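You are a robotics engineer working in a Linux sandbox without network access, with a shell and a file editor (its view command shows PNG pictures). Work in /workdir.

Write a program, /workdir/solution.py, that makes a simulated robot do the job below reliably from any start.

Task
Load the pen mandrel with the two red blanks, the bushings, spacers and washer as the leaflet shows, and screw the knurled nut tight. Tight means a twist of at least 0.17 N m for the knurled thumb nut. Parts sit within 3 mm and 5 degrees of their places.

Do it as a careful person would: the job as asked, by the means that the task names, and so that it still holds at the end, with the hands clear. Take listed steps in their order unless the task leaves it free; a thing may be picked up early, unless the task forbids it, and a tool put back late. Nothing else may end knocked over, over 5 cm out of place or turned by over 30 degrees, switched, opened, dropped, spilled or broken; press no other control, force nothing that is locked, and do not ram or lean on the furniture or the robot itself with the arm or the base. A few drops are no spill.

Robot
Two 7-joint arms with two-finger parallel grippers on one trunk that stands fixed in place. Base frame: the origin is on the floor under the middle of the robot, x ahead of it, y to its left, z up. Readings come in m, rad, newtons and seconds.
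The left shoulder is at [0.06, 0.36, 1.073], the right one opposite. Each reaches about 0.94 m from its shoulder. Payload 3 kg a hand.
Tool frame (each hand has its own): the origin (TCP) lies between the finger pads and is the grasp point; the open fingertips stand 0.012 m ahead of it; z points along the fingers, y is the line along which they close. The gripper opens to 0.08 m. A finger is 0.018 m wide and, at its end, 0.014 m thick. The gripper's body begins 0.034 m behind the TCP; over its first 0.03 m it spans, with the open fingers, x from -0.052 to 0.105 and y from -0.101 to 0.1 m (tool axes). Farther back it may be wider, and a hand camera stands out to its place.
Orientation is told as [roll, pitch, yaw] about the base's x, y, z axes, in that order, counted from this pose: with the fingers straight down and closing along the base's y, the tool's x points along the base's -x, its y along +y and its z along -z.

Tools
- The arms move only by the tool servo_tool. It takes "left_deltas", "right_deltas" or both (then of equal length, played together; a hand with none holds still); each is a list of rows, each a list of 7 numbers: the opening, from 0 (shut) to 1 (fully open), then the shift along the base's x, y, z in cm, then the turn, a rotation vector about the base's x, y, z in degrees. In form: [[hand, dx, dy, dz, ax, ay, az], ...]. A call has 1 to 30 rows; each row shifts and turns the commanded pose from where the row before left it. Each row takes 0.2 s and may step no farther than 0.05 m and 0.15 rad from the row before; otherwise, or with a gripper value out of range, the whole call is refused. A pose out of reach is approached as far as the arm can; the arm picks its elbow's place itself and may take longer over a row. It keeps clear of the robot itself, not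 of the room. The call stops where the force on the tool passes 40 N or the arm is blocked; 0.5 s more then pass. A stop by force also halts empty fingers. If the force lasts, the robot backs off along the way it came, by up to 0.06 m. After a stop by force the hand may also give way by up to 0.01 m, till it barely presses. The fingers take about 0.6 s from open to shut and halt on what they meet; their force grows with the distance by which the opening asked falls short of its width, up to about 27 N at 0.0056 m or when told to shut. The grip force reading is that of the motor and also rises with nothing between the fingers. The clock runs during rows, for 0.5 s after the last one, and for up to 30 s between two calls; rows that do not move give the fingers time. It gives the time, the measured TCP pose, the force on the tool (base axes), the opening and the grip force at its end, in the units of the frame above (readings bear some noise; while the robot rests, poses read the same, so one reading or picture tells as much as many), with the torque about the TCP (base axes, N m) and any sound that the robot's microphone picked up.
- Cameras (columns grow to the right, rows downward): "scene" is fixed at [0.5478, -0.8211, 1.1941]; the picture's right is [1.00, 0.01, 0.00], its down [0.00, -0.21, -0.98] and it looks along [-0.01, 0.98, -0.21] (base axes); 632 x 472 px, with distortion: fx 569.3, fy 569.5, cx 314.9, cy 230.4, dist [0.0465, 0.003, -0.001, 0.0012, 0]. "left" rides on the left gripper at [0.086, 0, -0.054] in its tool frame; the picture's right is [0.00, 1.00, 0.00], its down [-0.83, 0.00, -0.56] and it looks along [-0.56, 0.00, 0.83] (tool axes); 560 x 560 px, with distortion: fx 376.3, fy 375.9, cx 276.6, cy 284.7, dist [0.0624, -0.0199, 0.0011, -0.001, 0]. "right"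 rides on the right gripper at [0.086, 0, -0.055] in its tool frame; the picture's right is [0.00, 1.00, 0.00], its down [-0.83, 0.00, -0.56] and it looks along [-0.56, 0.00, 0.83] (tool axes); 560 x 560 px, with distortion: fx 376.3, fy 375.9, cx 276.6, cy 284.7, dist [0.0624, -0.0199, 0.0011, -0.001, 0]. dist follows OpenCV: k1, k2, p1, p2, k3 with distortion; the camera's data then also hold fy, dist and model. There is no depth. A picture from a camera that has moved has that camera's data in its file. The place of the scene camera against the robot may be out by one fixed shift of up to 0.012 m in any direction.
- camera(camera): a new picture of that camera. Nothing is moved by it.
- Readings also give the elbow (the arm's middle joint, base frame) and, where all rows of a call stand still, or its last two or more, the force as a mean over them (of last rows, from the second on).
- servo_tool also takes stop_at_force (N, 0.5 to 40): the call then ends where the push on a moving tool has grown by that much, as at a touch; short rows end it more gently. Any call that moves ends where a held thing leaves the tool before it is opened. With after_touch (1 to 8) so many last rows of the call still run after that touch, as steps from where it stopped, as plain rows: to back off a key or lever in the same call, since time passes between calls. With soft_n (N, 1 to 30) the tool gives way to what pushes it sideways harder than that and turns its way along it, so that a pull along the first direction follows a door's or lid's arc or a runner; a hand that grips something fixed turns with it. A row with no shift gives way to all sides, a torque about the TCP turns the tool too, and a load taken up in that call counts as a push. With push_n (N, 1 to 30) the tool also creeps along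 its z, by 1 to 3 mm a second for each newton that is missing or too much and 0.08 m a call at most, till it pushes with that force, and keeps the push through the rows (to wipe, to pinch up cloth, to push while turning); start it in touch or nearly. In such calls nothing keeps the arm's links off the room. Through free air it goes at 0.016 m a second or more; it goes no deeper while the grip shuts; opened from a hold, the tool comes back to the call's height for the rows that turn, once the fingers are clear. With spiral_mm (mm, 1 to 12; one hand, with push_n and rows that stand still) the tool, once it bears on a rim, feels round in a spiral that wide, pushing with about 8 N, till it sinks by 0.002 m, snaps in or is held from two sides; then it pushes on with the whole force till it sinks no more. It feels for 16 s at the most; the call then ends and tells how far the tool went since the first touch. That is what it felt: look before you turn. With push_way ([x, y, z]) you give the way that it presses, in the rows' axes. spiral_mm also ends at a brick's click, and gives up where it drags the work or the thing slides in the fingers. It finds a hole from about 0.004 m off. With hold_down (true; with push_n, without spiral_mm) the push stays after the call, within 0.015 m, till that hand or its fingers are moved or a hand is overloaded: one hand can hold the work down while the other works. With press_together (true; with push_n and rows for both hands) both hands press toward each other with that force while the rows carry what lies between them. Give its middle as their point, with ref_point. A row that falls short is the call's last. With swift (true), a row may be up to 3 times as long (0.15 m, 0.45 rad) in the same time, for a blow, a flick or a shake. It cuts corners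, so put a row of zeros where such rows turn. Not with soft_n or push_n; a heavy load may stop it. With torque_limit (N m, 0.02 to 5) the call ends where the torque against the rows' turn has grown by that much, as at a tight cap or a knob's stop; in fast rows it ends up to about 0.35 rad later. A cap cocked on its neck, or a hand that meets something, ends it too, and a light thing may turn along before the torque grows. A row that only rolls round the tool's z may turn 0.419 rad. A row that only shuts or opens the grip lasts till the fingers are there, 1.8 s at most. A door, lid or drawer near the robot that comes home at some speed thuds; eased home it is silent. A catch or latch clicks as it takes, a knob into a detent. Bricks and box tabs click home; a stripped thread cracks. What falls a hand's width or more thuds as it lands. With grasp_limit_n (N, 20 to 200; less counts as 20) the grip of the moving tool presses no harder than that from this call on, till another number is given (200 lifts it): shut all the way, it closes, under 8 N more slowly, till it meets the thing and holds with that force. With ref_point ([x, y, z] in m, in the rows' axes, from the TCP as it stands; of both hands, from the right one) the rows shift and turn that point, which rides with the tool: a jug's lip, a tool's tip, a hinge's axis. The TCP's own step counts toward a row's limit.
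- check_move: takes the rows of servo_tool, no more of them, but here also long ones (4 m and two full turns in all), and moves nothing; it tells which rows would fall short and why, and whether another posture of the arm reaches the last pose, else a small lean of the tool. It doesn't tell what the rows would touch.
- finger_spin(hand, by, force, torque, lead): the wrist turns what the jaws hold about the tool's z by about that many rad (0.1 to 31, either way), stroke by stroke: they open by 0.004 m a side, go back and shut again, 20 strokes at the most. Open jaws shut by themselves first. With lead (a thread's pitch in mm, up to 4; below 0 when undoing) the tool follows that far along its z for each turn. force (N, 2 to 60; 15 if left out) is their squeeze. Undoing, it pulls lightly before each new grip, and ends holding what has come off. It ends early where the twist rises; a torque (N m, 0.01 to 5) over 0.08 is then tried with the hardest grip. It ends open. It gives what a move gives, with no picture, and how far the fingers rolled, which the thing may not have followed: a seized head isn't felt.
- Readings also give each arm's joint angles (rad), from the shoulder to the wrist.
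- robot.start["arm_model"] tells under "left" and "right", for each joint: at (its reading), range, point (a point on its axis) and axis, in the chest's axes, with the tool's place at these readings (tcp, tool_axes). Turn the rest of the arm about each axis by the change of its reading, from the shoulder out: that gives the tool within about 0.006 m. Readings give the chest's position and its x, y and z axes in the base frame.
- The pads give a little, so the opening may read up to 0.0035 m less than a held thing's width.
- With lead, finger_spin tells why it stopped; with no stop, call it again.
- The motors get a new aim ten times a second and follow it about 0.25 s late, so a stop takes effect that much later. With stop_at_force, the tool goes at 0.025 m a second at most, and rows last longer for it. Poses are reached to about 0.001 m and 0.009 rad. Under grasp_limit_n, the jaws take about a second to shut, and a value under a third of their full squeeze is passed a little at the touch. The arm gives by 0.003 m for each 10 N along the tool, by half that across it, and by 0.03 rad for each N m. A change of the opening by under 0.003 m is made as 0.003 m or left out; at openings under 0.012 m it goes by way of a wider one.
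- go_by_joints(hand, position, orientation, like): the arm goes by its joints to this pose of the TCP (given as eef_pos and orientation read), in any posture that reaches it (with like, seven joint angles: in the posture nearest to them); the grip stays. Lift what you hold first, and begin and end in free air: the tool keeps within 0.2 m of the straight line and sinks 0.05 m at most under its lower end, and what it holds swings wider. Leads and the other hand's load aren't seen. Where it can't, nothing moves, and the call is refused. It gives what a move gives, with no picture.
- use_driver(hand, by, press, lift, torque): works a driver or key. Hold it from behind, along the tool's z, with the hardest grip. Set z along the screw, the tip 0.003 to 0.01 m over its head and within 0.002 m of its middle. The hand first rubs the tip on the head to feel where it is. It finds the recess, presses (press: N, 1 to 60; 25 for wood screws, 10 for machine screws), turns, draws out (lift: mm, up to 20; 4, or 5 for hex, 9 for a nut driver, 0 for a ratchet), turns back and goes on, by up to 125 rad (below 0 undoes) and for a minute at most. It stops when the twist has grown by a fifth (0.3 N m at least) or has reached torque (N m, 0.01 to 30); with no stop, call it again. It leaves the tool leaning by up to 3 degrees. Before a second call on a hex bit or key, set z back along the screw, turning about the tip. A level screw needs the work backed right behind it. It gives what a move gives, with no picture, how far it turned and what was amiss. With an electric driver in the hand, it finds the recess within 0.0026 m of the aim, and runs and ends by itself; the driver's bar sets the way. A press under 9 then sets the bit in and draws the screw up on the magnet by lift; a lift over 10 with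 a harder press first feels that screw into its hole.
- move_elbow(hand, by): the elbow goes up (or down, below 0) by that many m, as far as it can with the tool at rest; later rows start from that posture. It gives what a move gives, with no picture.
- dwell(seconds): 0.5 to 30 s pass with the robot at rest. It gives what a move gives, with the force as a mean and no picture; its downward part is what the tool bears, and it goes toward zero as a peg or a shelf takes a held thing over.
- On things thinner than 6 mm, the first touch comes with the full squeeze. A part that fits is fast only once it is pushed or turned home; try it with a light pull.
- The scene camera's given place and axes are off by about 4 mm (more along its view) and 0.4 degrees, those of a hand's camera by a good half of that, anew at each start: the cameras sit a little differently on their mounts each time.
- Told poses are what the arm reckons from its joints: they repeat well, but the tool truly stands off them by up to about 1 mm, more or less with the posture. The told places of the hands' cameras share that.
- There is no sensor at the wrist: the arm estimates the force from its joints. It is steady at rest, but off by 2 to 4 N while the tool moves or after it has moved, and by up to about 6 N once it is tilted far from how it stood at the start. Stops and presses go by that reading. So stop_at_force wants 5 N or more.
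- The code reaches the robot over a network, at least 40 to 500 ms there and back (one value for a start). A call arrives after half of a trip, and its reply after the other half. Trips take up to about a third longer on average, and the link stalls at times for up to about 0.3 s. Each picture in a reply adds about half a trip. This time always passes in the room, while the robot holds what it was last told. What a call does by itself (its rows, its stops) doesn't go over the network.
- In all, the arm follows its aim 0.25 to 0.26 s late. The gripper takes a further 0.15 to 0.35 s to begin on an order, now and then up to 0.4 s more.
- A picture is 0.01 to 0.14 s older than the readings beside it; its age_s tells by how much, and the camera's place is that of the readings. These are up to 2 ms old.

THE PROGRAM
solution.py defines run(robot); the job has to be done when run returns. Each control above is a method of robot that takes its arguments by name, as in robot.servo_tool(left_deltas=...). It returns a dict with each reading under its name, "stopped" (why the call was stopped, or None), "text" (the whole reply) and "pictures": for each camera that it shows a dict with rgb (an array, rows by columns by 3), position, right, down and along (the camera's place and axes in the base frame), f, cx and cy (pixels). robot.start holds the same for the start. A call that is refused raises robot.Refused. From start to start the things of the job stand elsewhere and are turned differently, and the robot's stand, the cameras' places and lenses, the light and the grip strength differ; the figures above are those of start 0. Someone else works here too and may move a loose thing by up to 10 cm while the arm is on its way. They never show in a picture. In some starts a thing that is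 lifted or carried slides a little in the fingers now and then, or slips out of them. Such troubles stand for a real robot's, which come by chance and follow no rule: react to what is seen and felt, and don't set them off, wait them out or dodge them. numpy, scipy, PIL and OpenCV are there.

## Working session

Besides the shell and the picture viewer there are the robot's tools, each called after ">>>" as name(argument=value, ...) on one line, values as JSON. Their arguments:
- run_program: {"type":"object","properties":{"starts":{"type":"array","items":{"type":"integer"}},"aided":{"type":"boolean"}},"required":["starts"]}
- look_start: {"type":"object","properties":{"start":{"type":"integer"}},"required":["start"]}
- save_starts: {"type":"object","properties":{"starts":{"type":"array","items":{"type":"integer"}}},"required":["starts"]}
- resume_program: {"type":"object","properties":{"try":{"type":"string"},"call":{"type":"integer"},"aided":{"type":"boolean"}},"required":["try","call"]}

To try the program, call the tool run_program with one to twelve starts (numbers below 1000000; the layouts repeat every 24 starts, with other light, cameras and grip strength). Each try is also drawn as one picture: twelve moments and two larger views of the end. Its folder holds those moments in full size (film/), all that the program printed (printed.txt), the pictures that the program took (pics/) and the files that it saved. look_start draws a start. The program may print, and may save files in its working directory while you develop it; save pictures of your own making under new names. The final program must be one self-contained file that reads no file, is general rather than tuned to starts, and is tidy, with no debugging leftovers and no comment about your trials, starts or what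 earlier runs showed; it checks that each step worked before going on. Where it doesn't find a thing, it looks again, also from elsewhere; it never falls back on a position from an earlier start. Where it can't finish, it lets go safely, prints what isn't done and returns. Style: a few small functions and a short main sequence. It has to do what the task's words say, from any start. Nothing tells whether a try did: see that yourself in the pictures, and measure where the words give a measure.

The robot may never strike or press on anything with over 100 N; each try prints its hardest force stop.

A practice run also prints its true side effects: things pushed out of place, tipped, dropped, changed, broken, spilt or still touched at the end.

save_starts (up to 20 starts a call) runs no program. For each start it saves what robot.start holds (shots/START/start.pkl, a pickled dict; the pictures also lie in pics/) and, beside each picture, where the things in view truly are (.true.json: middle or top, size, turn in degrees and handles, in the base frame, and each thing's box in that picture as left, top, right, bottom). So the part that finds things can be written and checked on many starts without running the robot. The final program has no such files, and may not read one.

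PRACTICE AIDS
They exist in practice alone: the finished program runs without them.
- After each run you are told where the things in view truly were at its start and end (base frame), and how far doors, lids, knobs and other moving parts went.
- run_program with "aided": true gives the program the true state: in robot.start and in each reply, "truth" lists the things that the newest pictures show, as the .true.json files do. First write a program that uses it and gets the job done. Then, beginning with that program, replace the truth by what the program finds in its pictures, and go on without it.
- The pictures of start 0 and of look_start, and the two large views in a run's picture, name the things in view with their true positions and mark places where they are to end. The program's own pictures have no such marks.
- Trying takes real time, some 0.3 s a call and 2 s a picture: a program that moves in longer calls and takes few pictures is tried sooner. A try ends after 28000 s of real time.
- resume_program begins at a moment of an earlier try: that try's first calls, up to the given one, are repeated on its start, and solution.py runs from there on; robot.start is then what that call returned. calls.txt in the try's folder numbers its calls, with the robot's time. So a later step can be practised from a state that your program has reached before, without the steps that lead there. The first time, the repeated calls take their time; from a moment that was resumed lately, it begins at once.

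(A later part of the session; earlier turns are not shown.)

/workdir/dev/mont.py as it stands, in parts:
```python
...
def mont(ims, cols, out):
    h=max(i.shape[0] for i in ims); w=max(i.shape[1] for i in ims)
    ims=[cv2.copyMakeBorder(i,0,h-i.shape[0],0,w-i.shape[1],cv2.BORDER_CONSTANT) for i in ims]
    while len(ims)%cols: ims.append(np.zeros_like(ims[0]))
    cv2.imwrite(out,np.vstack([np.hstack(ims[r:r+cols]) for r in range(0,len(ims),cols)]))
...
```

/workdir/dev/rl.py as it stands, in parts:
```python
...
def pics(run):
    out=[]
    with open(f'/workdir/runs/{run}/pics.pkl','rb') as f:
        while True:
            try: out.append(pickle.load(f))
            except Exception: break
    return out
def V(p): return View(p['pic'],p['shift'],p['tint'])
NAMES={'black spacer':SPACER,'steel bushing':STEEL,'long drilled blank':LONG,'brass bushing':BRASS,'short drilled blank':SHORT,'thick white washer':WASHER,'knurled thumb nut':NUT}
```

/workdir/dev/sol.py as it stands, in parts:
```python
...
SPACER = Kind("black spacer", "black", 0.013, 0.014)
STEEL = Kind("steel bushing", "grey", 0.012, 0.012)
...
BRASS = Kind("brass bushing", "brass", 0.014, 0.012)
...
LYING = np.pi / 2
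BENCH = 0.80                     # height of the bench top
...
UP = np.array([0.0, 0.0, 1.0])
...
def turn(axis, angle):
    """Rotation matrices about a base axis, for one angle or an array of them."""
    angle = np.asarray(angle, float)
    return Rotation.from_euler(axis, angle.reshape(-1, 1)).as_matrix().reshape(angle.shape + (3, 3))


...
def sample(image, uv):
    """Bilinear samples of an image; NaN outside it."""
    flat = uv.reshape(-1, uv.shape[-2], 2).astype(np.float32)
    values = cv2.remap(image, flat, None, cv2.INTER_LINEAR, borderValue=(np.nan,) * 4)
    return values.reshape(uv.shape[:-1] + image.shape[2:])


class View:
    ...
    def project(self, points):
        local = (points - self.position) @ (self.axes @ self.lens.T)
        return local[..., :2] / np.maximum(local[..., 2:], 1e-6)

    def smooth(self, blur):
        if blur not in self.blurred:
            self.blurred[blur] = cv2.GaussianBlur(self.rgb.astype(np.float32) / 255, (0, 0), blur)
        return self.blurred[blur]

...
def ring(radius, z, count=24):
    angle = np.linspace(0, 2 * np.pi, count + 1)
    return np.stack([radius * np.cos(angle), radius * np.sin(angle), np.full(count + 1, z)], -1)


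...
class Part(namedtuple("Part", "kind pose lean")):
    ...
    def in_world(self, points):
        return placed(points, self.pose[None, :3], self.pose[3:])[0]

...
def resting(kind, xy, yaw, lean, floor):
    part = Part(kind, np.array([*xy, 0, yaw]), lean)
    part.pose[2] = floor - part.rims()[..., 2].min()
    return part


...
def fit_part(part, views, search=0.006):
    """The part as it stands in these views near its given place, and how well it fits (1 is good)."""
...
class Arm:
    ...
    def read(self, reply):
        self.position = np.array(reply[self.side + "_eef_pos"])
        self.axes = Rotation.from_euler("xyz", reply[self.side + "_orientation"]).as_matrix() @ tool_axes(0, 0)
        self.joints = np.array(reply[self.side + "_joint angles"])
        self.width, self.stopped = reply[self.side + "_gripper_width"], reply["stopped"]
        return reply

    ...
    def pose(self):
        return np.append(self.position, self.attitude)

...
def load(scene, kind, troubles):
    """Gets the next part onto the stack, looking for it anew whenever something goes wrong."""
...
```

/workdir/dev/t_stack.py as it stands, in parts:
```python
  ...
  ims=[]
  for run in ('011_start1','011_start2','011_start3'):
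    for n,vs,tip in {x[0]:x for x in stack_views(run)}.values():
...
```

```bash
cd /workdir && cat dev/p5.py dev/p6.py
```

```text
# ---------------------------------------------------------------- what stands where

class Scene:
    """The fixed things, the loose parts and what is on the shaft so far."""

    def __init__(self, arms):
        self.arms, self.parts, self.loaded, self.surveys = arms, [], [], 0
        self.shaft = self.leaflet = self.yaw = self.inside = None
        self.lookouts, self.failed_grips = {}, []
        self.watcher = self.stack_before = self.stack_now = None

    def stack_top(self):
        return COLLAR + sum(kind.length for kind in self.loaded)

    def call_up(self, arm, pose, opening, joints=None):
        """Parks the other arm and brings this hand high over a pose."""
        for other in self.arms:
            if other is not arm:
                other.park()
        arm.go(arm.above(pose, HEADROOM), joints)
        if arm.opening != opening:
            arm.set_opening(opening)

    def survey(self):
        """Pictures of the whole work place from both hands, each time from slightly other places."""
        nudge = 0.03 * np.array([np.sin(2 * self.surveys), np.sin(4.5 * self.surveys), 0, 0, 0])
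        views = []
        for arm in self.arms:
            poses = [nudge + (x, -y * arm.inward, 1.15, 0, -0.26)
                     for x, y in ((0.45, 0.1), (0.67, 0.1), (0.67, 0.3), (0.43, 0.33))]
            self.call_up(arm, poses[0], OPEN)
            shots = [(arm.look_from(arm.within_reach(pose)), pad_outline(arm.width) @ arm.axes.T + arm.position)
                     for pose in poses]
            if not self.surveys:
                arm.shift, arm.tint = camera_shift(shots), wood_tint([view for view, _ in shots])
            views += [View(view.picture, arm.shift, arm.tint) for view, _ in shots]
        self.surveys += 1
        return views

    def explore(self):
        views = []
        for _ in range(3):
            views += self.survey()
            self.shaft = find_shaft(views)
            self.leaflet = None if self.shaft is None else find_leaflet(views, self.shaft)
            if self.leaflet is not None and any([self.measure_mandrel(arm) for arm in self.arms[::-1]]):
                self.inside = find_bench(views, self.shaft, self.yaw)
                return self.list_parts(views)
        raise Setback("the mandrel and its leaflet were not found within reach")

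    def measure_mandrel(self, arm):
        """Each arm that reaches the shaft finds its tip for itself, which cancels that arm's own errors."""
        for tilt, swing in ((0, 0.9), (0.2, 0.7), (0.35, 0.55), (0.45, 0.45)):
            headings = arm.bearing(self.shaft) + np.linspace(-swing, swing, 4)
            poses = lattice(*zip(self.shaft), [TIP + 0.007], headings, [tilt])
            if arm.solve(raised(poses, 0.015))[1].all():
                break
        else:
            return False
        self.call_up(arm, poses[0], OPEN)
        views = [arm.look_from(pose) for pose in poses]
        tip, fit = fit_tip(views, self.shaft)
        if fit > 0.3:
            arm.tip, self.lookouts[arm] = tip, poses[1:3]
            if self.watcher is None or not tilt:
                self.watcher, self.stack_now = arm, views[1:3]
                self.shaft, self.yaw = tip[:2], fit_block(views, tip[:2], self.leaflet[3])
        return fit > 0.3

    def look_at_stack(self):
        """Two views down along the shaft, always from the same poses."""
        poses = self.lookouts[self.watcher]
        self.call_up(self.watcher, poses[0], OPEN)
        self.stack_now = [self.watcher.look_from(pose) for pose in poses]
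        return self.stack_now

    def from_block(self, xy):
        """The level distance to the mandrel's foot; below zero on it."""
        return (np.abs((xy - self.shaft) @ turn("z", self.yaw)[:2, :2]) - np.array(BLOCK[:2]) / 2).max(-1)

    def from_leaflet(self, xy):
        back, aside = np.moveaxis((xy - self.leaflet[:2]) @ turn("z", self.leaflet[3])[:2, :2], -1, 0)
        return np.maximum(-back, np.minimum(np.abs(aside) - LEAFLET[1] / 2 - 0.005 - 0.3 * back, 0.22 - back))

    def list_parts(self, views):
        reached = np.min([np.linalg.norm(GRID - arm.shoulder[:2], axis=-1) for arm in self.arms], 0) < 0.92
        on_bench = reached & (self.inside > 0.003) & (self.from_leaflet(GRID) > 0.003)
        on_block = self.from_block(GRID) < 0
        found = find_parts(views, BENCH, on_bench & ~on_block)
        found += find_parts(views, BENCH + BLOCK[2], on_block & (np.linalg.norm(GRID - self.shaft, axis=-1) > 0.016))
        self.parts, wanted = [], ORDER[len(self.loaded):]
        for _, part in sorted(found, key=lambda pair: -pair[0]):
            if part.kind in wanted:
                wanted.remove(part.kind)
                self.parts.append(part)

    def obstacles(self, spared=None):
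        """Points on everything that a hand could meet, but for the spared part."""
        face = lattice(np.linspace(0, 1, 30), np.linspace(-0.5, 0.5, 42))
        sole = lattice(np.linspace(0, 0.225, 30), (-LEAFLET[1] / 2, LEAFLET[1] / 2), [0.002])
        leaflet = np.concatenate([face[:, [0, 1, 0]] * LEAFLET, sole])
        mandrel = [lattice(np.linspace(-0.5, 0.5, 12), np.linspace(-0.5, 0.5, 18), (0.5, 1)) * BLOCK]
        mandrel += [ring(0.003, z, 6) for z in np.linspace(BLOCK[2], TIP - BENCH, 25)]
        mandrel += [ring(0.013, z, 10) for z in np.linspace(BLOCK[2], self.stack_top() - BENCH, 12)]
        points = [leaflet @ turn("z", self.leaflet[3]).T + self.leaflet[:3],
                  np.concatenate(mandrel) @ turn("z", self.yaw).T + (*self.shaft, BENCH)]
        for part in self.parts:
            if part is not spared:
                points.append(part.in_world(np.linspace(part.rims()[0], part.rims()[-1], 4)).reshape(-1, 3))
        return np.concatenate(points)


# ---------------------------------------------------------------- planning

Way = namedtuple("Way", "arm pose joints merit")  # joints is the posture in which to begin, high over the pose
AMPLE = 0.012                                     # more room than this is worth no more effort


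def jaws_for(kind):
    return kind.width + 0.012


def best_way(arm, poses, efforts, opening, obstacles):
    """The pose and elbow with the most room on the way down, less 1 mm for each unit of effort; or None."""
    swivels = np.repeat([0.0, 0.7, -0.7, 1.3], len(poses))
    poses, efforts = np.tile(poses, (4, 1)), 0.001 * (np.tile(efforts, 4) + 2 * np.abs(swivels))
    joints, valid = arm.solve(poses, swivels)
    if not valid.any():
        return None
    poses, efforts, postures, valid = poses[valid], efforts[valid], [joints[valid]], True
    for share in (0.08, 0.22, 0.42, 0.65, 1):
        waypoints = arm.within_reach(raised(poses, share * (arm.above(poses, HEADROOM) - poses)[:, 2]))
        joints, reached = arm.solve(waypoints, joints=postures[-1])
        postures, valid = postures + [joints], valid & reached
    best = None
    for i in sorted(np.flatnonzero(valid), key=lambda i: efforts[i]):
        room, least = AMPLE, best.merit + efforts[i] if best else 0
        for joints in postures[:-1]:
            room = min(room, arm.room(joints[i], opening, obstacles)) if room > least else room
        if room > least:
            best = Way(arm, poses[i], postures[-1][i], room - efforts[i])
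    return best


def grip_pose(part, heading, tilt):
    """Where the TCP goes to hold a resting part: well down on it, but with the fingertips clear of the ground."""
    heights = part.in_world(part.rims())[..., 2]
    lowest = heights.min() + 0.0016 + FINGERTIP * np.cos(tilt) + 0.009 * abs(np.sin(tilt))
    return np.array([*part.pose[:2], max(lowest, heights.max() - 0.014), heading, tilt])


def way_to_part(scene, arm, part, tilt, period=None):
    """The best grip with this tilt. Grips like those that have failed here count as much effort."""
    period = period or (np.pi if part.lean == LYING else np.pi / 2 if part.kind.colour == "red" else np.radians(10))
    poses = np.reshape([grip_pose(part, h, tilt) for h in arm.headings(part.pose, part.pose[3], period)], (-1, 5))
    efforts = np.abs(poses[:, 3] - arm.bearing(part.pose)) + 4 * np.linalg.norm(arm.position - part.pose[:3])
    efforts += 30 * max(0, part.pose[1] * arm.inward - 0.15)
    efforts += sum(8 * np.exp(-np.linalg.norm((poses - way.pose) * (60, 60, 0, 1, 1), axis=1))
                   for way in scene.failed_grips if way.arm is arm)
    return best_way(arm, poses, efforts, jaws_for(part.kind), scene.obstacles(part)) if len(poses) else None


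def way_to_shaft(scene, arm, height, tilt, roll, yaw=0.0, period=np.pi / 12):
    """The best pose with the shaft between the fingers, headed near roll from the arm's own direction."""
    poses = lattice(*zip(arm.tip[:2]), [height], arm.headings(arm.tip, yaw, period), [tilt])
    efforts = 2 * np.abs(poses[:, 3] - arm.bearing(arm.tip) - roll) + 4 * np.linalg.norm(arm.position - arm.tip)
    return best_way(arm, poses, efforts, 0.05, scene.obstacles())


def plan_loading(scene, parts):
    """A part, a grip on it and the way to stand it upright over the shaft in that same grip; or None."""
    plan, merit = None, -np.inf
    for part in parts:
        tilts = {0: (0, 10, -10, 20, -20, -30, -40), LYING: LYING_TILTS}.get(part.lean, ())
        for (rank, tilt), arm in itertools.product(enumerate(np.radians(tilts)), scene.lookouts):
            grip = way_to_part(scene, arm, part, tilt, 2 * np.pi if part.lean and part.kind is NUT else None) \
                if AMPLE - 0.002 * rank > merit + 0.001 else None
            if grip and grip.merit - 0.002 * rank > merit:
                roll = 0 if part.lean else grip.pose[3] - arm.bearing(grip.pose)
                faces = (scene.yaw, np.pi / 2) if part.kind.colour == "red" else ()
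                goal = way_to_shaft(scene, arm, TIP + part.kind.length, tilt + part.lean, roll, *faces)
                if goal:
                    plan, merit = (part, grip, goal), grip.merit - 0.002 * rank
    return plan


LYING_TILTS = (-40, -30, -48, -20, -10, 0)


def free_places(scene, part):
    """Open places on the bench near the mandrel, best first."""
    cells, inside = GRID[::16, ::16].reshape(-1, 2), scene.inside[::16, ::16].ravel()
    gaps = [inside - 0.01, scene.from_block(cells), scene.from_leaflet(cells)]
    gaps += [np.linalg.norm(cells - other.pose[:2], axis=1) - other.kind.length / 2
             for other in scene.parts if other is not part]
    gap = np.min(gaps, 0)
    merit = np.minimum(gap, 0.05) - 0.08 * np.linalg.norm(cells - part.pose[:2], axis=1)
    return [cells[i] for i in np.argsort(-merit) if gap[i] > 0.022 and np.linalg.norm(cells[i] - scene.shaft) < 0.33]


def plan_shift(scene, parts):
    """A part that can't be loaded from where it is, a grip, a way to set it down, and how it will then rest.

    An upside-down nut is set down on its side, from where it can be loaded.
    """
    for part, tilt, arm in itertools.product(parts, np.radians([0, 22, -20, -40]), scene.arms):
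        tumbles = part.lean == np.pi
        grip = way_to_part(scene, arm, part, tilt) if tilt > 0 or not tumbles else None
        for xy, swing in itertools.product(free_places(scene, part)[:20], range(4 if part.lean else 1)) if grip else ():
            headings = arm.headings(xy, grip.pose[3] + swing * np.pi / 4, np.pi if part.lean else np.pi / 6)
            there = resting(part.kind, xy, 0, min(part.lean, LYING), BENCH)
            poses = np.array([grip_pose(there, heading, -0.86 if tumbles else tilt) for heading in headings])
            goal = best_way(arm, poses, np.abs(headings - grip.pose[3]), jaws_for(part.kind), scene.obstacles(part))
            if goal:
                there.pose[3] = goal.pose[3] + (np.pi if tumbles else part.pose[3] - grip.pose[3])
                after = copy.copy(scene)
                after.parts = [other for other in scene.parts if other is not part]
                plan = plan_loading(after, [there])
                if plan and plan[1].merit > 0:
                    return part, grip, goal, there
    raise Setback(f"no hand has room to take the {parts[0].kind.name}")


# ---------------------------------------------------------------- handling

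def pick(scene, part, grip):
    """Takes the part, looking again on the way down. Gives its middle in the tool frame.

    If from near it proves to rest otherwise than it seemed to, that is noted and the result is None.
    """
    arm, floor = grip.arm, part.in_world(part.rims())[..., 2].min()
    scene.call_up(arm, grip.pose, jaws_for(part.kind), grip.joints)
    scene.failed_grips.append(grip)
    seen, views = part, []
    for height in (0.1, 0.045, 0.0):
        aim = grip_pose(seen, grip.pose[3] + seen.pose[3] - part.pose[3], grip.pose[4])
        arm.move(arm.within_reach(raised(aim, height)) if height else aim, stop_at_force=15 if height else 9)
        views.append(arm.look())
        seen, fit = fit_part(seen, views[-1:] if height else views, 0.006 if height else 0.002)
        if height < 0.1:
            other, other_fit = identify([part.kind], seen.pose[:2], floor, views[-2:])
            if other.lean != part.lean and other_fit > 0.5:
                scene.parts = [other if one is part else one for one in scene.parts]
                return None
        if fit < 0.4 or np.linalg.norm(seen.pose[:2] - part.pose[:2]) > 0.009:
            raise Setback(f"the {part.kind.name} is no longer where it was")
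    held = (seen.pose[:3] - arm.position) @ arm.axes * (1, 0, 1)
    arm.set_opening(0.0)
    if not arm.holds(part.kind):
        raise Setback(f"the fingers did not close on the {part.kind.name}")
    arm.move(arm.within_reach(raised(arm.pose, 0.06)), step=0.02)
    if not arm.holds(part.kind):
        raise Setback(f"the {part.kind.name} did not come up with the hand")
    scene.failed_grips.pop()
    scene.parts = [other for other in scene.parts if other is not part]
    return held


def put_down(way, kind):
    arm = way.arm
    arm.go(arm.above(way.pose, HEADROOM), way.joints)
    arm.move(arm.within_reach(raised(way.pose, 0.07)), step=0.02)
    arm.move(raised(way.pose, 0.015), stop_at_force=12)
    arm.try_move(way.pose, step=0.002, stop_at_force=8)
    arm.set_opening(jaws_for(kind))


def thread(scene, goal, kind, held):
    """Brings the held part over the shaft's tip and lowers it until the shaft is well inside it."""
    arm, attitude = goal.arm, goal.pose[3:]
    touch = np.append(arm.tip + kind.length / 2 * UP - tool_axes(*attitude) @ held, attitude)
    depth = 0.008 if kind is NUT else min(touch[2] - TIP + 0.022, TIP - scene.stack_top() - 0.002)
    passing = max(touch[2] + 0.022, clear_height(attitude[1])) - np.array([arm.position[2], touch[2]])
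    arm.move(*arm.within_reach(raised(np.array([arm.pose, touch]), passing)), raised(touch, 0.014))
    arm.look()
    for ahead, aside in [(0, 0), (2, 0), (-2, 0), (0, 1.5), (0, -1.5), (4, 0), (-4, 0)]:
        aim = touch + np.append(turn("z", attitude[0]) @ (ahead, aside, 0) / 1000, (0, 0))
        arm.try_move(raised(aim, 0.004), step=0.005, stop_at_force=10)
        if not arm.holds(kind):
            raise Setback(f"the {kind.name} slipped from the fingers")
        arm.try_move(raised(aim, -min(depth, 0.01)), step=0.002, stop_at_force=10 if kind is NUT else 14)
        if touch[2] - arm.position[2] > 0.004:
            if kind is not NUT:
                arm.try_move(raised(arm.pose, touch[2] - depth - arm.position[2]), step=0.004, stop_at_force=20)
            return arm.set_opening(jaws_for(kind))
    raise Setback(f"the {kind.name} did not go onto the shaft")


def bring(scene, kind):
    """Takes a part of this kind one step on: True if onto the shaft, False if only nearer to it."""
    parts = [part for part in scene.parts if part.kind is kind]
    if not parts:
        raise Setback(f"no {kind.name} is to be seen")
    plan = plan_loading(scene, parts)
    part, grip, goal, there = (*plan, None) if plan else plan_shift(scene, parts)
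    try:
        held = pick(scene, part, grip)
        if held is None:
            return False
        if there:
            put_down(goal, kind)
            scene.parts.append(there)
        else:
            thread(scene, goal, kind, held)
        return not there
    finally:
        if grip.arm.opening == 0:
            grip.arm.set_opening(0.0)
            if grip.arm.holds(kind):
                put_down(grip, kind)
            grip.arm.set_opening(jaws_for(kind))


def on_stack(scene, kind):
    """Whether the place of the next part on the shaft looks otherwise than it did while it was empty."""
    floor = scene.stack_top() + (NUT_RUN if kind is NUT else 0)
    body = np.concatenate([ring(0.42 * kind.width, floor + share * kind.length) for share in (0.2, 0.45, 0.7, 0.95)])
    body[:, :2] += scene.watcher.tip[:2]
    before, after = (np.log([sample(view.smooth(1), view.project(body)) + 0.05 for view in views])
                     for views in (scene.stack_before, scene.look_at_stack()))
    return change(before, after) > 0.25


def change(before, after):
    return np.linalg.norm(after - before, axis=-1).mean()


def skew_of_blank(scene, kind):
    """How far the top blank is turned from square with the mandrel's foot, in the newest views of the stack."""
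    guesses = [resting(kind, scene.watcher.tip[:2], scene.yaw + off, 0, scene.stack_top()) for off in (0, 0.5, -0.5)]
    blank, _ = max((fit_part(guess, scene.stack_now, 0) for guess in guesses), key=lambda pair: pair[1])
    return (blank.pose[3] - scene.yaw + np.pi / 4) % (np.pi / 2) - np.pi / 4


def square_up(scene, kind):
    """Turns the blank on the shaft, taking it from the side, until it stands square with the mandrel's foot."""
    for _ in range(4):
        skew = skew_of_blank(scene, kind)
        if abs(skew) < np.radians(2.2):
            return
        height = scene.stack_top() + kind.length - 0.012
        ways = [way_to_shaft(scene, arm, height, tilt, 0, scene.yaw + skew / 2, np.pi / 2)
                for arm in scene.lookouts for tilt in (1.05, 1.2)]
        way = max(filter(None, ways), key=lambda way: way.merit, default=None)
        if not way:
            break
        half = np.array([0, 0, 0, skew / 2, 0])
        scene.call_up(way.arm, way.pose, 0.05, way.joints)
        way.arm.move(raised(way.pose, TIP + 0.03 - height), step=0.02)
        way.arm.move(way.pose, way.pose + half, stop_at_force=12)
        way.arm.set_opening(0.0)
        way.arm.try_move(np.append(way.arm.position, way.pose[3:] - half[3:]), stop_at_force=20)
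        way.arm.set_opening(0.05)
        way.arm.move(way.pose, raised(way.pose, TIP + 0.03 - height), step=0.02)
        scene.look_at_stack()
    raise Setback(f"the {kind.name} does not stand square")


def load(scene, kind, troubles):
    """Gets the next part onto the stack, looking for it anew whenever something goes wrong."""
    scene.stack_before = scene.stack_now
    for _ in range(10):
        try:
            if not bring(scene, kind):
                continue
        except troubles as why:
            print("Trying again:", why)
        if on_stack(scene, kind):
            return
        scene.list_parts(scene.survey())
    raise Setback(f"the {kind.name} is not on the mandrel")


def tighten(scene):
    """Spins the nut down the thread until it stalls on the stack."""
    seat = scene.stack_top() + NUT.length - 0.003
    ways = [way_to_shaft(scene, arm, seat + 0.006, 0.0, 0.6 * arm.inward) for arm in scene.lookouts]
    way = max(filter(None, ways), key=lambda way: way.merit, default=None)
    if not way:
        raise Setback("no hand can turn the nut from above")
    arm = way.arm
    scene.call_up(arm, way.pose, jaws_for(NUT), way.joints)
    arm.move(arm.above(way.pose))
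    arm.move(raised(way.pose, 0.008), stop_at_force=10)
    arm.move(way.pose, stop_at_force=10)
    for _ in range(6):
        arm.read(arm.robot.finger_spin(hand=arm.side, by=31, lead=1.0, torque=0.35))
        if arm.stopped:
            return
    raise Setback("the nut is not tight")


def run(robot):
    scene, troubles = Scene([Arm(robot, "right"), Arm(robot, "left")]), (Setback, robot.Refused)
    try:
        scene.explore()
        for kind in ORDER:
            load(scene, kind, troubles)
            if kind.colour == "red":
                square_up(scene, kind)
            if kind is NUT:
                tighten(scene)
            scene.loaded.append(kind)
    except troubles as why:
        print("Not done:", why)
    for arm in scene.arms:
        arm.park()
```

```bash
cd /workdir && cat dev/debug.py dev/x_lay.py dev/rl.py dev/mont.py
```

```text
# ================= DEV ONLY
import pickle as _pk, time as _tm
np.set_printoptions(suppress=True, linewidth=200)
_LOG = open('dbg.txt', 'w'); _S = dict(t=0, n=0, truth=None, tag='', k=0)
_PICS = open('pics.pkl', 'wb')
def _p(*a): print(f"[{_S['n']} {_S['t']}]", *a, file=_LOG, flush=True)
def _f(x):
    if isinstance(x, Part): return f"<{x.kind.name} {x.pose[:3].round(4)} {np.degrees(x.pose[3]):.1f} lean {np.degrees(x.lean):.0f}>"
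    if isinstance(x, Kind): return x.name
    if isinstance(x, Arm): return x.side
    if isinstance(x, Way): return f"<{x.arm.side} h{np.degrees(x.pose[3]):.0f} t{np.degrees(x.pose[4]):.0f} s{x.joints[2]:.1f} m{x.merit*1000:.1f}>"
    if isinstance(x, (Scene, View)): return ''
    if isinstance(x, (list, tuple)): return '(' + ' '.join(_f(y) for y in x).strip() + ')'
    if isinstance(x, np.ndarray): return str(x.round(4))
    if isinstance(x, (float, np.floating)): return f"{x:.3f}"
    return str(x)
def _wrap(name, tag=False, quiet=None):
    if name not in globals(): return
    f = globals()[name]
    def g(*a, **k):
        if quiet and (_S.get(quiet) or _S.get('find_parts') or _S.get('skew_of_blank')): return f(*a, **k)
        if tag: _S['tag'] = name + ' ' + _f(a); _p('>', _S['tag'])
        _S[name] = 1
        try: r = f(*a, **k)
        except Setback as e: _p('SETBACK in', name, str(e)[:170]); raise
        finally: _S[name] = 0
        _p(' ', name, '=', _f(r)); return r
    globals()[name] = g
for _n in ('pick', 'thread', 'on_stack', 'tighten', 'put_down', 'square_up'): _wrap(_n, True)
for _n in ('fit_tip', 'fit_block', 'camera_shift', 'plan_shift', 'find_parts', 'change', 'skew_of_blank', 'in_hand', 'find_shaft'): _wrap(_n)
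_wrap('fit_part', quiet='identify'); _wrap('identify', quiet='find_parts')
_look = Arm.look
def _lk(self):
    v = _look(self)
    _pk.dump(dict(side=self.side, pos=self.position, axes=self.axes, width=self.width, pic=v.picture, shift=self.shift, tint=self.tint, tag=_S['tag'], truth=_S['truth'], n=_S['n'], tip=self.tip), _PICS); _PICS.flush()
    for t in _S['truth'] or []:
        d = (np.array(t['centre']) - self.position) @ self.axes
        if np.linalg.norm(d) < 0.04 and self.opening == 0: _p('   TRUE held', t['name'], (d * 1000).round(1), 'tilt', t['tilt'], 'w', self.width)
    return v
Arm.look = _lk
_tmv = Arm.try_move
def _tv(self, *a, **k):
    r = _tmv(self, *a, **k); position = a[-1][:3]
    if not r or _S['tag'].startswith('thread'): _p('   move', self.side, r, self.position, 'err', ((self.position - position) * 1000).round(1), _S['r'][self.side + '_wrist_force'], (self.stopped or '')[11:75])
    return r
Arm.try_move = _tv
class _R:
    def __init__(s, r): s._r = r; s.start = r.start; s.Refused = r.Refused
    def __getattr__(s, n):
        def call(**k):
            if n == 'finger_spin' and SKIP_SPIN: k['by'] = 0.3
            r = getattr(s._r, n)(**k); _S['n'] += 1; _S['t'] = r.get('time_s', _S['t']); _S['truth'] = r.get('truth')
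            if 'time_s' in r: _S['r'] = r
            if 'heard' in r: _p('   heard', r['heard'])
            for key in r:
                if 'reach' in key: _p('   ', key, r[key])
            if n == 'finger_spin':
                _p('   spin', r[k['hand'] + '_eef_pos'], r[k['hand'] + '_orientation'], r.get('fingers rolled'), r['stopped'])
                if SKIP_SPIN: r['stopped'] = 'skipped'
            return r
        return call
_run = run
def run(robot):
    t = _tm.time(); _run(_R(robot)); _p('END real', round(_tm.time() - t), 'cpu', round(_tm.process_time()))

_explore = Scene.explore
def _ex(self):
    _explore(self)
    rng = np.random.default_rng(int(self.shaft.sum() * 1e6))
    for part in list(self.parts):
        done = False
        for arm in sorted(self.arms, key=lambda a: np.linalg.norm(a.shoulder - part.pose[:3])):
            grip = way_to_part(self, arm, part, np.radians(22))
            if not grip: continue
            places = free_places(self, part)[:25]; rng.shuffle(places)
            for xy in places:
                there = resting(part.kind, xy, 0, LYING, BENCH)
                hs = arm.headings(xy, rng.uniform(0, 1), np.pi / 9)
                goal = best_way(arm, np.array([raised(grip_pose(there, h, -0.95), 0.008) for h in hs]), rng.uniform(0, 30, len(hs)), jaws_for(part.kind), self.obstacles(part))
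                if goal:
                    try:
                        if pick(self, part, grip) is not None:
                            put_down(goal, part.kind); there.pose[3] = goal.pose[3]; self.parts.append(there)
                    except (Setback, arm.robot.Refused) as e: _p('LAY', e); arm.set_opening(0.04)
                    done = True; break
            if done: break
    _S['tag'] = 'laid'; _p('LAID')
    self.list_parts(self.survey())
Scene.explore = _ex
import sys,pickle,glob; sys.path.insert(0,'/workdir/dev')
from mont import mont
exec(open('/workdir/dev/sol.py').read())
np.set_printoptions(suppress=True, linewidth=200, precision=4)
def pics(run):
    out=[]
    with open(f'/workdir/runs/{run}/pics.pkl','rb') as f:
        while True:
            try: out.append(pickle.load(f))
            except Exception: break
    return out
def V(p): return View(p['pic'],p['shift'],p['tint'])
NAMES={'black spacer':SPACER,'steel bushing':STEEL,'long drilled blank':LONG,'brass bushing':BRASS,'short drilled blank':SHORT,'thick white washer':WASHER,'knurled thumb nut':NUT}
import sys, cv2, numpy as np
def mont(ims, cols, out):
    h=max(i.shape[0] for i in ims); w=max(i.shape[1] for i in ims)
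    ims=[cv2.copyMakeBorder(i,0,h-i.shape[0],0,w-i.shape[1],cv2.BORDER_CONSTANT) for i in ims]
    while len(ims)%cols: ims.append(np.zeros_like(ims[0]))
    cv2.imwrite(out,np.vstack([np.hstack(ims[r:r+cols]) for r in range(0,len(ims),cols)]))
if __name__=='__main__':
    out,cols,sc=sys.argv[1],int(sys.argv[2]),float(sys.argv[3])
    mont([cv2.resize(cv2.imread(f),None,fx=sc,fy=sc,interpolation=cv2.INTER_AREA if sc<1 else cv2.INTER_CUBIC) for f in sys.argv[4:]],cols,out)
```

View /workdir/start0/pics/000_scene.png

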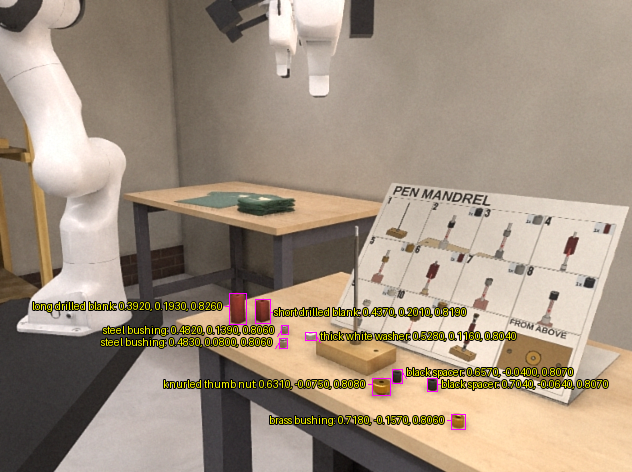

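```bash
cd /workdir && cat > dev/t_lean.py <<'EOF'
exec(open('dev/rl.py').read())
import os
rows=[];ims=[]
for run in ['011_start1','011_start2','011_start3','013_start2','013_start6','012_start2','012_start6']:
    if not os.path.exists(f'runs/{run}/pics.pkl'): continue
    P=pics(run)
    i=0
    while i<len(P):
        j=i
        while j<len(P) and P[j]['tag']==P[i]['tag'] and (j==i or P[j]['pos'][2]<P[j-1]['pos'][2]-0.01): j+=1
        grp=P[i:j]; i=j
        if not grp[0]['tag'].startswith('pick') or len(grp)<2 or grp[-1]['pos'][2]>0.9: continue
        p=grp[-1]
        ts=[t for t in p['truth'] or [] if t['name'] in NAMES and np.linalg.norm(np.array(t['centre'])[:2]-p['pos'][:2])<0.012]
        if not ts: continue
        t=ts[0]; k=NAMES[t['name']]
        if k not in (SPACER,STEEL,BRASS): continue
        rows.append((run,grp,t,k))
        v=V(p); u=v.project(np.array(t['centre'])).round().astype(int)
        c=np.pad(v.rgb,((60,60),(60,60),(0,0)))[u[1]+10:u[1]+110,u[0]+10:u[0]+110,::-1]
        c=cv2.resize(c,None,fx=1.5,fy=1.5); cv2.putText(c,f"{len(rows)-1} {t['tilt']} n{len(grp)}",(2,12),0,0.45,(255,0,0),1); ims.append(c)
pickle.dump([(r,g,t,t['name']) for r,g,t,k in rows],open('tmp/lean.pkl','wb'))
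print(len(rows)); mont(ims,9,'tmp/lean.png')
EOF
python3 dev/t_lean.py
```

```text
35
```

View /workdir/tmp/lean.png

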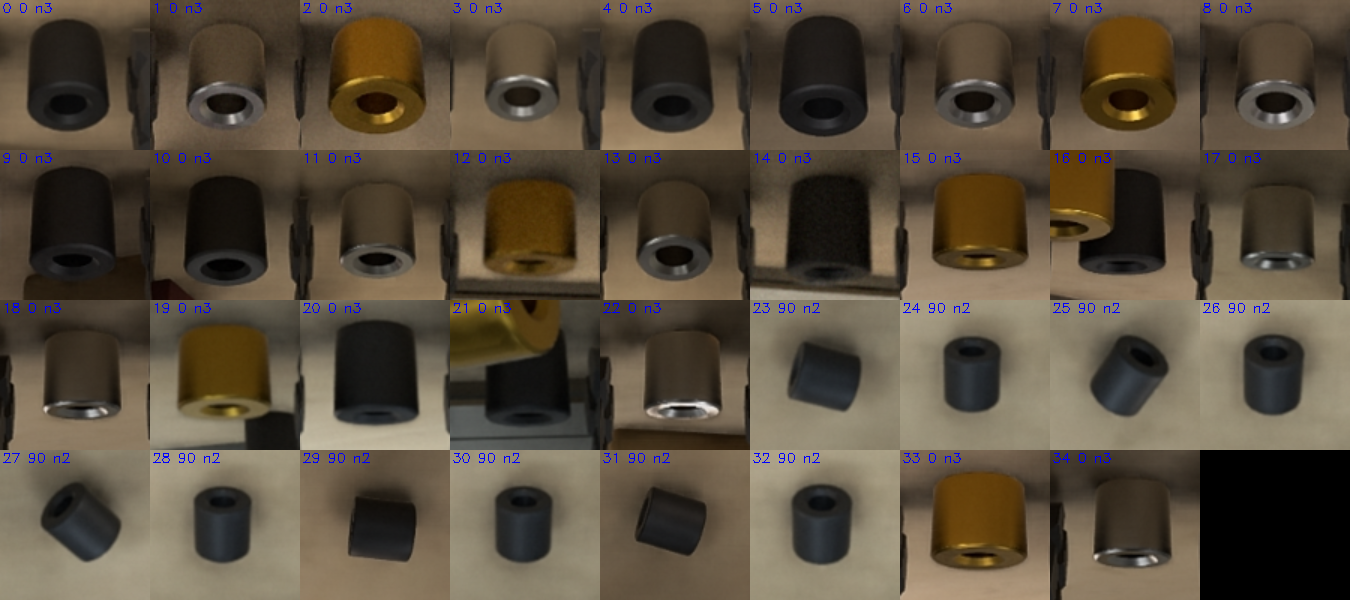

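```bash
cd /workdir && cat > dev/t_lean2.py <<'EOF'
exec(open('dev/rl.py').read())
rows=pickle.load(open('tmp/lean.pkl','rb'))
def bore(part,view):
    tip=turn('y',part.lean)
    top=(view.position - part.pose[:3]) @ turn("z", part.pose[3]) @ tip @ UP > 0
    z=part.kind.length*(0.5 if top else -0.5)
    a,b=(np.log(sample(view.smooth(0.7),view.project(part.in_world(ring(r,z)@tip.T))).mean(-1)+0.02) for r in (0.002,0.0048))
    return np.tanh(3*(b-a)).mean()
for i,(run,grp,t,name) in enumerate(rows):
    k=NAMES[name]; vs=[V(p) for p in grp]; xy=np.array(t['centre'][:2])
    s=f"{i} {name[:5]} {t['tilt']}"
    for views in ([vs[:2],vs[1:]] if len(vs)==3 else [vs]):
        up=fit_part(resting(k,xy,0,0,BENCH),views,0.004)
        ly=max((fit_part(resting(k,xy,y,LYING,BENCH),views,0.004) for y in np.radians(range(0,180,30))),key=lambda f:f[1])
        s+=f" | up {up[1]:.2f} b {np.mean([bore(up[0],v) for v in views]):.2f}  ly {ly[1]:.2f} b {np.mean([bore(ly[0],v) for v in views]):.2f}"
    print(s)
EOF
python3 dev/t_lean2.py
```

```text
0 black 0 | up 0.96 b 1.00  ly 0.81 b 0.32 | up 0.68 b 0.88  ly 0.60 b -0.08
1 steel 0 | up 1.22 b 1.00  ly 0.77 b -0.30 | up 1.13 b 1.00  ly 0.60 b 0.06
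2 brass 0 | up 1.20 b 1.00  ly 1.10 b 0.11 | up 1.18 b 0.97  ly 1.09 b 0.01
3 steel 0 | up 1.14 b 0.99  ly 0.65 b 0.07 | up 1.04 b 0.99  ly 0.56 b 0.07
4 black 0 | up 0.82 b 1.00  ly 0.66 b 0.29 | up 0.60 b 0.90  ly 0.52 b -0.00
5 black 0 | up 1.12 b 1.00  ly 0.97 b 0.17 | up 0.99 b 0.65  ly 0.86 b -0.04
6 steel 0 | up 1.17 b 1.00  ly 0.75 b -0.05 | up 1.09 b 0.97  ly 0.55 b -0.19
7 brass 0 | up 1.18 b 1.00  ly 1.10 b 0.18 | up 1.16 b 0.66  ly 1.07 b 0.11
8 steel 0 | up 1.31 b 1.00  ly 0.84 b -0.44 | up 1.14 b 0.96  ly 0.62 b 0.23
9 black 0 | up 0.68 b 0.99  ly 0.61 b 0.03 | up 0.40 b 0.85  ly 0.42 b -0.14
10 black 0 | up 0.60 b 1.00  ly 0.57 b 0.05 | up 0.46 b 1.00  ly 0.46 b -0.06
11 steel 0 | up 1.25 b 1.00  ly 0.73 b -0.18 | up 1.16 b 1.00  ly 0.59 b 0.16
12 brass 0 | up 1.21 b 1.00  ly 1.11 b 0.15 | up 1.10 b 0.87  ly 1.00 b 0.06
13 steel 0 | up 1.17 b 1.00  ly 0.69 b 0.16 | up 1.14 b 1.00  ly 0.61 b 0.13
14 black 0 | up 0.80 b 1.00  ly 0.75 b 0.05 | up 0.61 b 0.95  ly 0.57 b -0.11
15 brass 0 | up 1.21 b 0.72  ly 1.10 b 0.13 | up 1.11 b -0.13  ly 0.99 b 0.05
16 black 0 | up 0.78 b 0.89  ly 0.73 b 0.37 | up 0.55 b 0.83  ly 0.53 b -0.05
17 steel 0 | up 1.22 b 1.00  ly 0.65 b -0.10 | up 1.14 b 0.71  ly 0.59 b 0.02
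18 steel 0 | up 1.13 b 0.90  ly 0.64 b 0.07 | up 0.90 b 0.32  ly 0.51 b 0.08
19 brass 0 | up 1.22 b 0.99  ly 1.13 b 0.21 | up 1.07 b 0.73  ly 0.96 b 0.08
20 black 0 | up 1.02 b 0.98  ly 0.93 b 0.09 | up 1.01 b 0.84  ly 0.92 b -0.10
21 black 0 | up 0.68 b 0.98  ly 0.64 b 0.13 | up 0.47 b 0.95  ly 0.44 b -0.06
22 steel 0 | up 1.05 b 1.00  ly 0.54 b 0.07 | up 1.04 b 0.83  ly 0.52 b -0.08
23 black 90 | up 0.57 b -0.19  ly 0.98 b 0.55
24 black 90 | up 1.13 b -0.39  ly 1.17 b 0.61
25 black 90 | up 0.57 b -0.20  ly 0.90 b 0.78
26 black 90 | up 1.12 b -0.44  ly 1.15 b 0.53
27 black 90 | up 0.57 b -0.20  ly 1.03 b 0.76
28 black 90 | up 1.13 b -0.40  ly 1.18 b 0.55
29 black 90 | up 0.53 b 0.00  ly 0.89 b 0.32
30 black 90 | up 1.12 b -0.42  ly 1.17 b 0.54
31 black 90 | up 0.62 b 0.33  ly 1.06 b 0.61
32 black 90 | up 1.14 b -0.43  ly 1.18 b 0.56
33 brass 0 | up 1.20 b 0.76  ly 1.10 b 0.16 | up 1.10 b 0.15  ly 0.96 b 0.04
34 steel 0 | up 1.17 b 1.00  ly 0.64 b 0.05 | up 0.93 b 0.39  ly 0.51 b 0.11
```

```bash
cd /workdir && cat dev/t_parts.py dev/util.py dev/t_plan.py dev/t_stack.py; ls tmp | head -50
```

```text
import sys,time,pickle,json; sys.path.insert(0,'dev')
import util as U
exec(open('dev/sol.py').read())
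np.set_printoptions(linewidth=200,suppress=True)
from collections import defaultdict
R=pickle.load(open('tmp/fixed.pkl','rb')); F=defaultdict(list)
for i in range(12):
    s,log=U.survey(i); sh,p,lf=R[i]
    views=[View(l[4],*sh[l[0]]) for l in log]
    b=find_bench(views,p,lf[3])
    T=[t for t in json.load(open(f'shots/{i}/pics/000_scene.true.json'))['things'] if 'leaf' not in t['name']]
    loc=(GRID-lf[:2])@turn('z',lf[3])[:2,:2]
    free=(b>.004)&((loc[...,0]<-.004)|(np.abs(loc[...,1])>.215))&(loc[...,0]<.22)
    t0=time.time(); parts=find_parts(views,BENCH,free); print(i,len(parts),round(time.time()-t0,1))
    for fit,pt in parts:
        t=min(T,key=lambda t:np.linalg.norm(pt.pose[:2]-t['centre'][:2])); e=(pt.pose[:3]-t['centre'])*1000
        if np.linalg.norm(e)>5 or pt.lean or abs(t['size'][2]-pt.kind.length)+abs(t['size'][0]-pt.kind.width)>1e-4: print('  BAD',pt.kind.name,pt.pose.round(3),pt.lean,round(fit,2),t['name'],e.round(1))
        else: F[pt.kind.name].append([fit,np.linalg.norm(e),abs((np.degrees(pt.pose[3])-t['yaw']+45)%90-45)*(pt.kind.colour=='red')])
for k,v in F.items(): print(k.ljust(16),len(v),np.min(v,0).round(2),np.mean(v,0).round(2),np.max(v,0).round(2))
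import sys, json, glob, os; sys.path.insert(0,'/workdir/dev')
from base import *
from mont import mont
def load(f):
    p=json.load(open(f.replace('.png','.json'))); p['rgb']=cv2.imread(f)[...,::-1].copy(); return p
def survey(i):
    s=pickle.load(open(f'/workdir/shots/{i}/start.pkl','rb'))
    log=pickle.load(open(f'/workdir/runs/006_start{i}/log.pkl','rb'))
    return s,log
import sys,time,pickle,json,types; sys.path.insert(0,'dev')
import util as U
exec(open('dev/sol.py').read())
R=pickle.load(open('tmp/fixed.pkl','rb'))
def mock(i):
    s,log=U.survey(i); sh,p,lf=R[i]; rb=types.SimpleNamespace(start=s)
    sc=Scene([Arm(rb,'right'),Arm(rb,'left')]); sc.shaft=p; sc.leaflet=lf; sc.yaw=round(lf[3]/(np.pi/4))*np.pi/4
    sc.inside=find_bench([View(l[4],*sh[l[0]]) for l in log],p,lf[3])
    for a in sc.arms:
        for tilt, swing in ((0, 0.9), (0.2, 0.7), (0.35, 0.55), (0.45, 0.45)):
            poses = lattice(*zip(p), [TIP + 0.007], a.bearing(p) + np.linspace(-swing, swing, 4), [tilt])
            if a.solve(raised(poses, 0.015))[1].all(): a.tip=at_height(p,TIP); sc.lookouts[a]=poses; break
    for t in json.load(open(f'shots/{i}/pics/000_scene.true.json'))['things']:
        for k in set(ORDER):
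            if abs(t['size'][2]-k.length)+abs(t['size'][0]-k.width)<1e-4: sc.parts.append(resting(k,t['centre'][:2],np.radians(t['yaw'])*(k.colour=='red'),0,BENCH))
    return sc
def W(g): return f"{g.arm.side[0]}{np.degrees(g.pose[3]):.0f}"+(f"t{np.degrees(g.pose[4]):.0f}" if g.pose[4] else '')+(f"s{g.joints[2]:.1f}" if abs(g.joints[2])>.3 else '')+f"/{g.merit*1000:.0f}" if g else 'None'
if __name__=='__main__':
  for i in range(12):
    sc=mock(i); t0=time.time(); out=[]
    for k in ORDER:
        parts=[p for p in sc.parts if p.kind is k]
        plan=plan_loading(sc,parts)
        if plan: p=plan[0]; out.append(W(plan[1]))
        else:
            p=parts[0]
            try: p,g,goal,there=plan_shift(sc,parts); out.append(f"[{k.name[:5]} {W(g)} {p.pose[:2]}->{there.pose[:2].round(2)}]")
            except Setback as e: out.append('FAIL')
        sc.parts=[q for q in sc.parts if q is not p]
        if k.colour=='red':
            for sk in (0,.39,-.39):
                ws=[way_to_shaft(sc, arm, sc.stack_top()+k.length-.012, tilt, 0, sc.yaw+sk, np.pi / 2) for arm in sc.lookouts for tilt in (1.05, 1.2)]
                out.append('{%d}'%sum(map(bool,ws)))
        sc.loaded.append(k)
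    print(i,[a.side[0]+str(v[0,4]) for a,v in sc.lookouts.items()],round(time.time()-t0),*out)
exec(open('dev/rl.py').read())
def stack_views(run):
    P=pics(run); out=[]; level=0
    Q=[p for p in P if p['tag'].startswith('on_stack') and p['pos'][2]<1.06 and p['tip'] is not None and np.linalg.norm(p['pos'][:2]-p['tip'][:2])<0.01]
    for a,b in zip(Q[::2],Q[1::2]):
        zs=[t['foot_top_z'][1] for t in (a['truth']+b['truth']) if t['name'] in NAMES and np.linalg.norm(a['tip'][:2]-t['centre'][:2])<0.004]
        top=max(zs,default=COLLAR); n=int(np.argmin(abs(COLLAR+np.cumsum([0]+[k.length for k in ORDER])-top)))
        out.append((n,[V(a),V(b)],a['tip']))
    return out
if __name__=='__main__':
  for run in sorted(glob.glob('runs/00[89]_*')+glob.glob('runs/011*')):
    P=pics(run[5:]); o=[]
    for k in (8,12):
        if P[k]['pos'][2]<1.03:
            tip=[q['tip'] for q in P if q['side']==P[k]['side'] and q['tip'] is not None]
            t,f=fit_tip([V(p) for p in P[k:k+4]],P[k]['pos'][:2]); o.append(f"{t[:2]} {((t-tip[0])*1000)[:2].round(1) if tip else ''} {f:.2f}")
    print(run,*o)
  for run in sorted(glob.glob('runs/011*')):
    pos=[];neg=[]
    for n,vs,tip in stack_views(run[5:])[:10]:
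        for m,o in ((n-1,pos),(n,neg)):
            if 0<=m<9:
                k=ORDER[m]; g=resting(k,tip[:2],np.pi/4*(run[-1]!='3'),0,COLLAR+sum(x.length for x in ORDER[:m])+0.006*(k is NUT)); o.append(f"{m}:{fit_part(g,vs,0)[1]:.2f}")
    print(run,'pos',*pos,'\n   neg',*neg)
  ims=[]
  for run in ('011_start1','011_start2','011_start3'):
    for n,vs,tip in {x[0]:x for x in stack_views(run)}.values():
        ims.append(cv2.resize(vs[0].rgb[130:400,245:315],None,fx=1.8,fy=1.8,interpolation=cv2.INTER_CUBIC)[...,::-1])
  mont(ims[:18],9,'tmp/a.png')
a.png
fixed.pkl
hands.png
lean.pkl
lean.png
m.png
scenes_a.png
scenes_b.png
z.png
```

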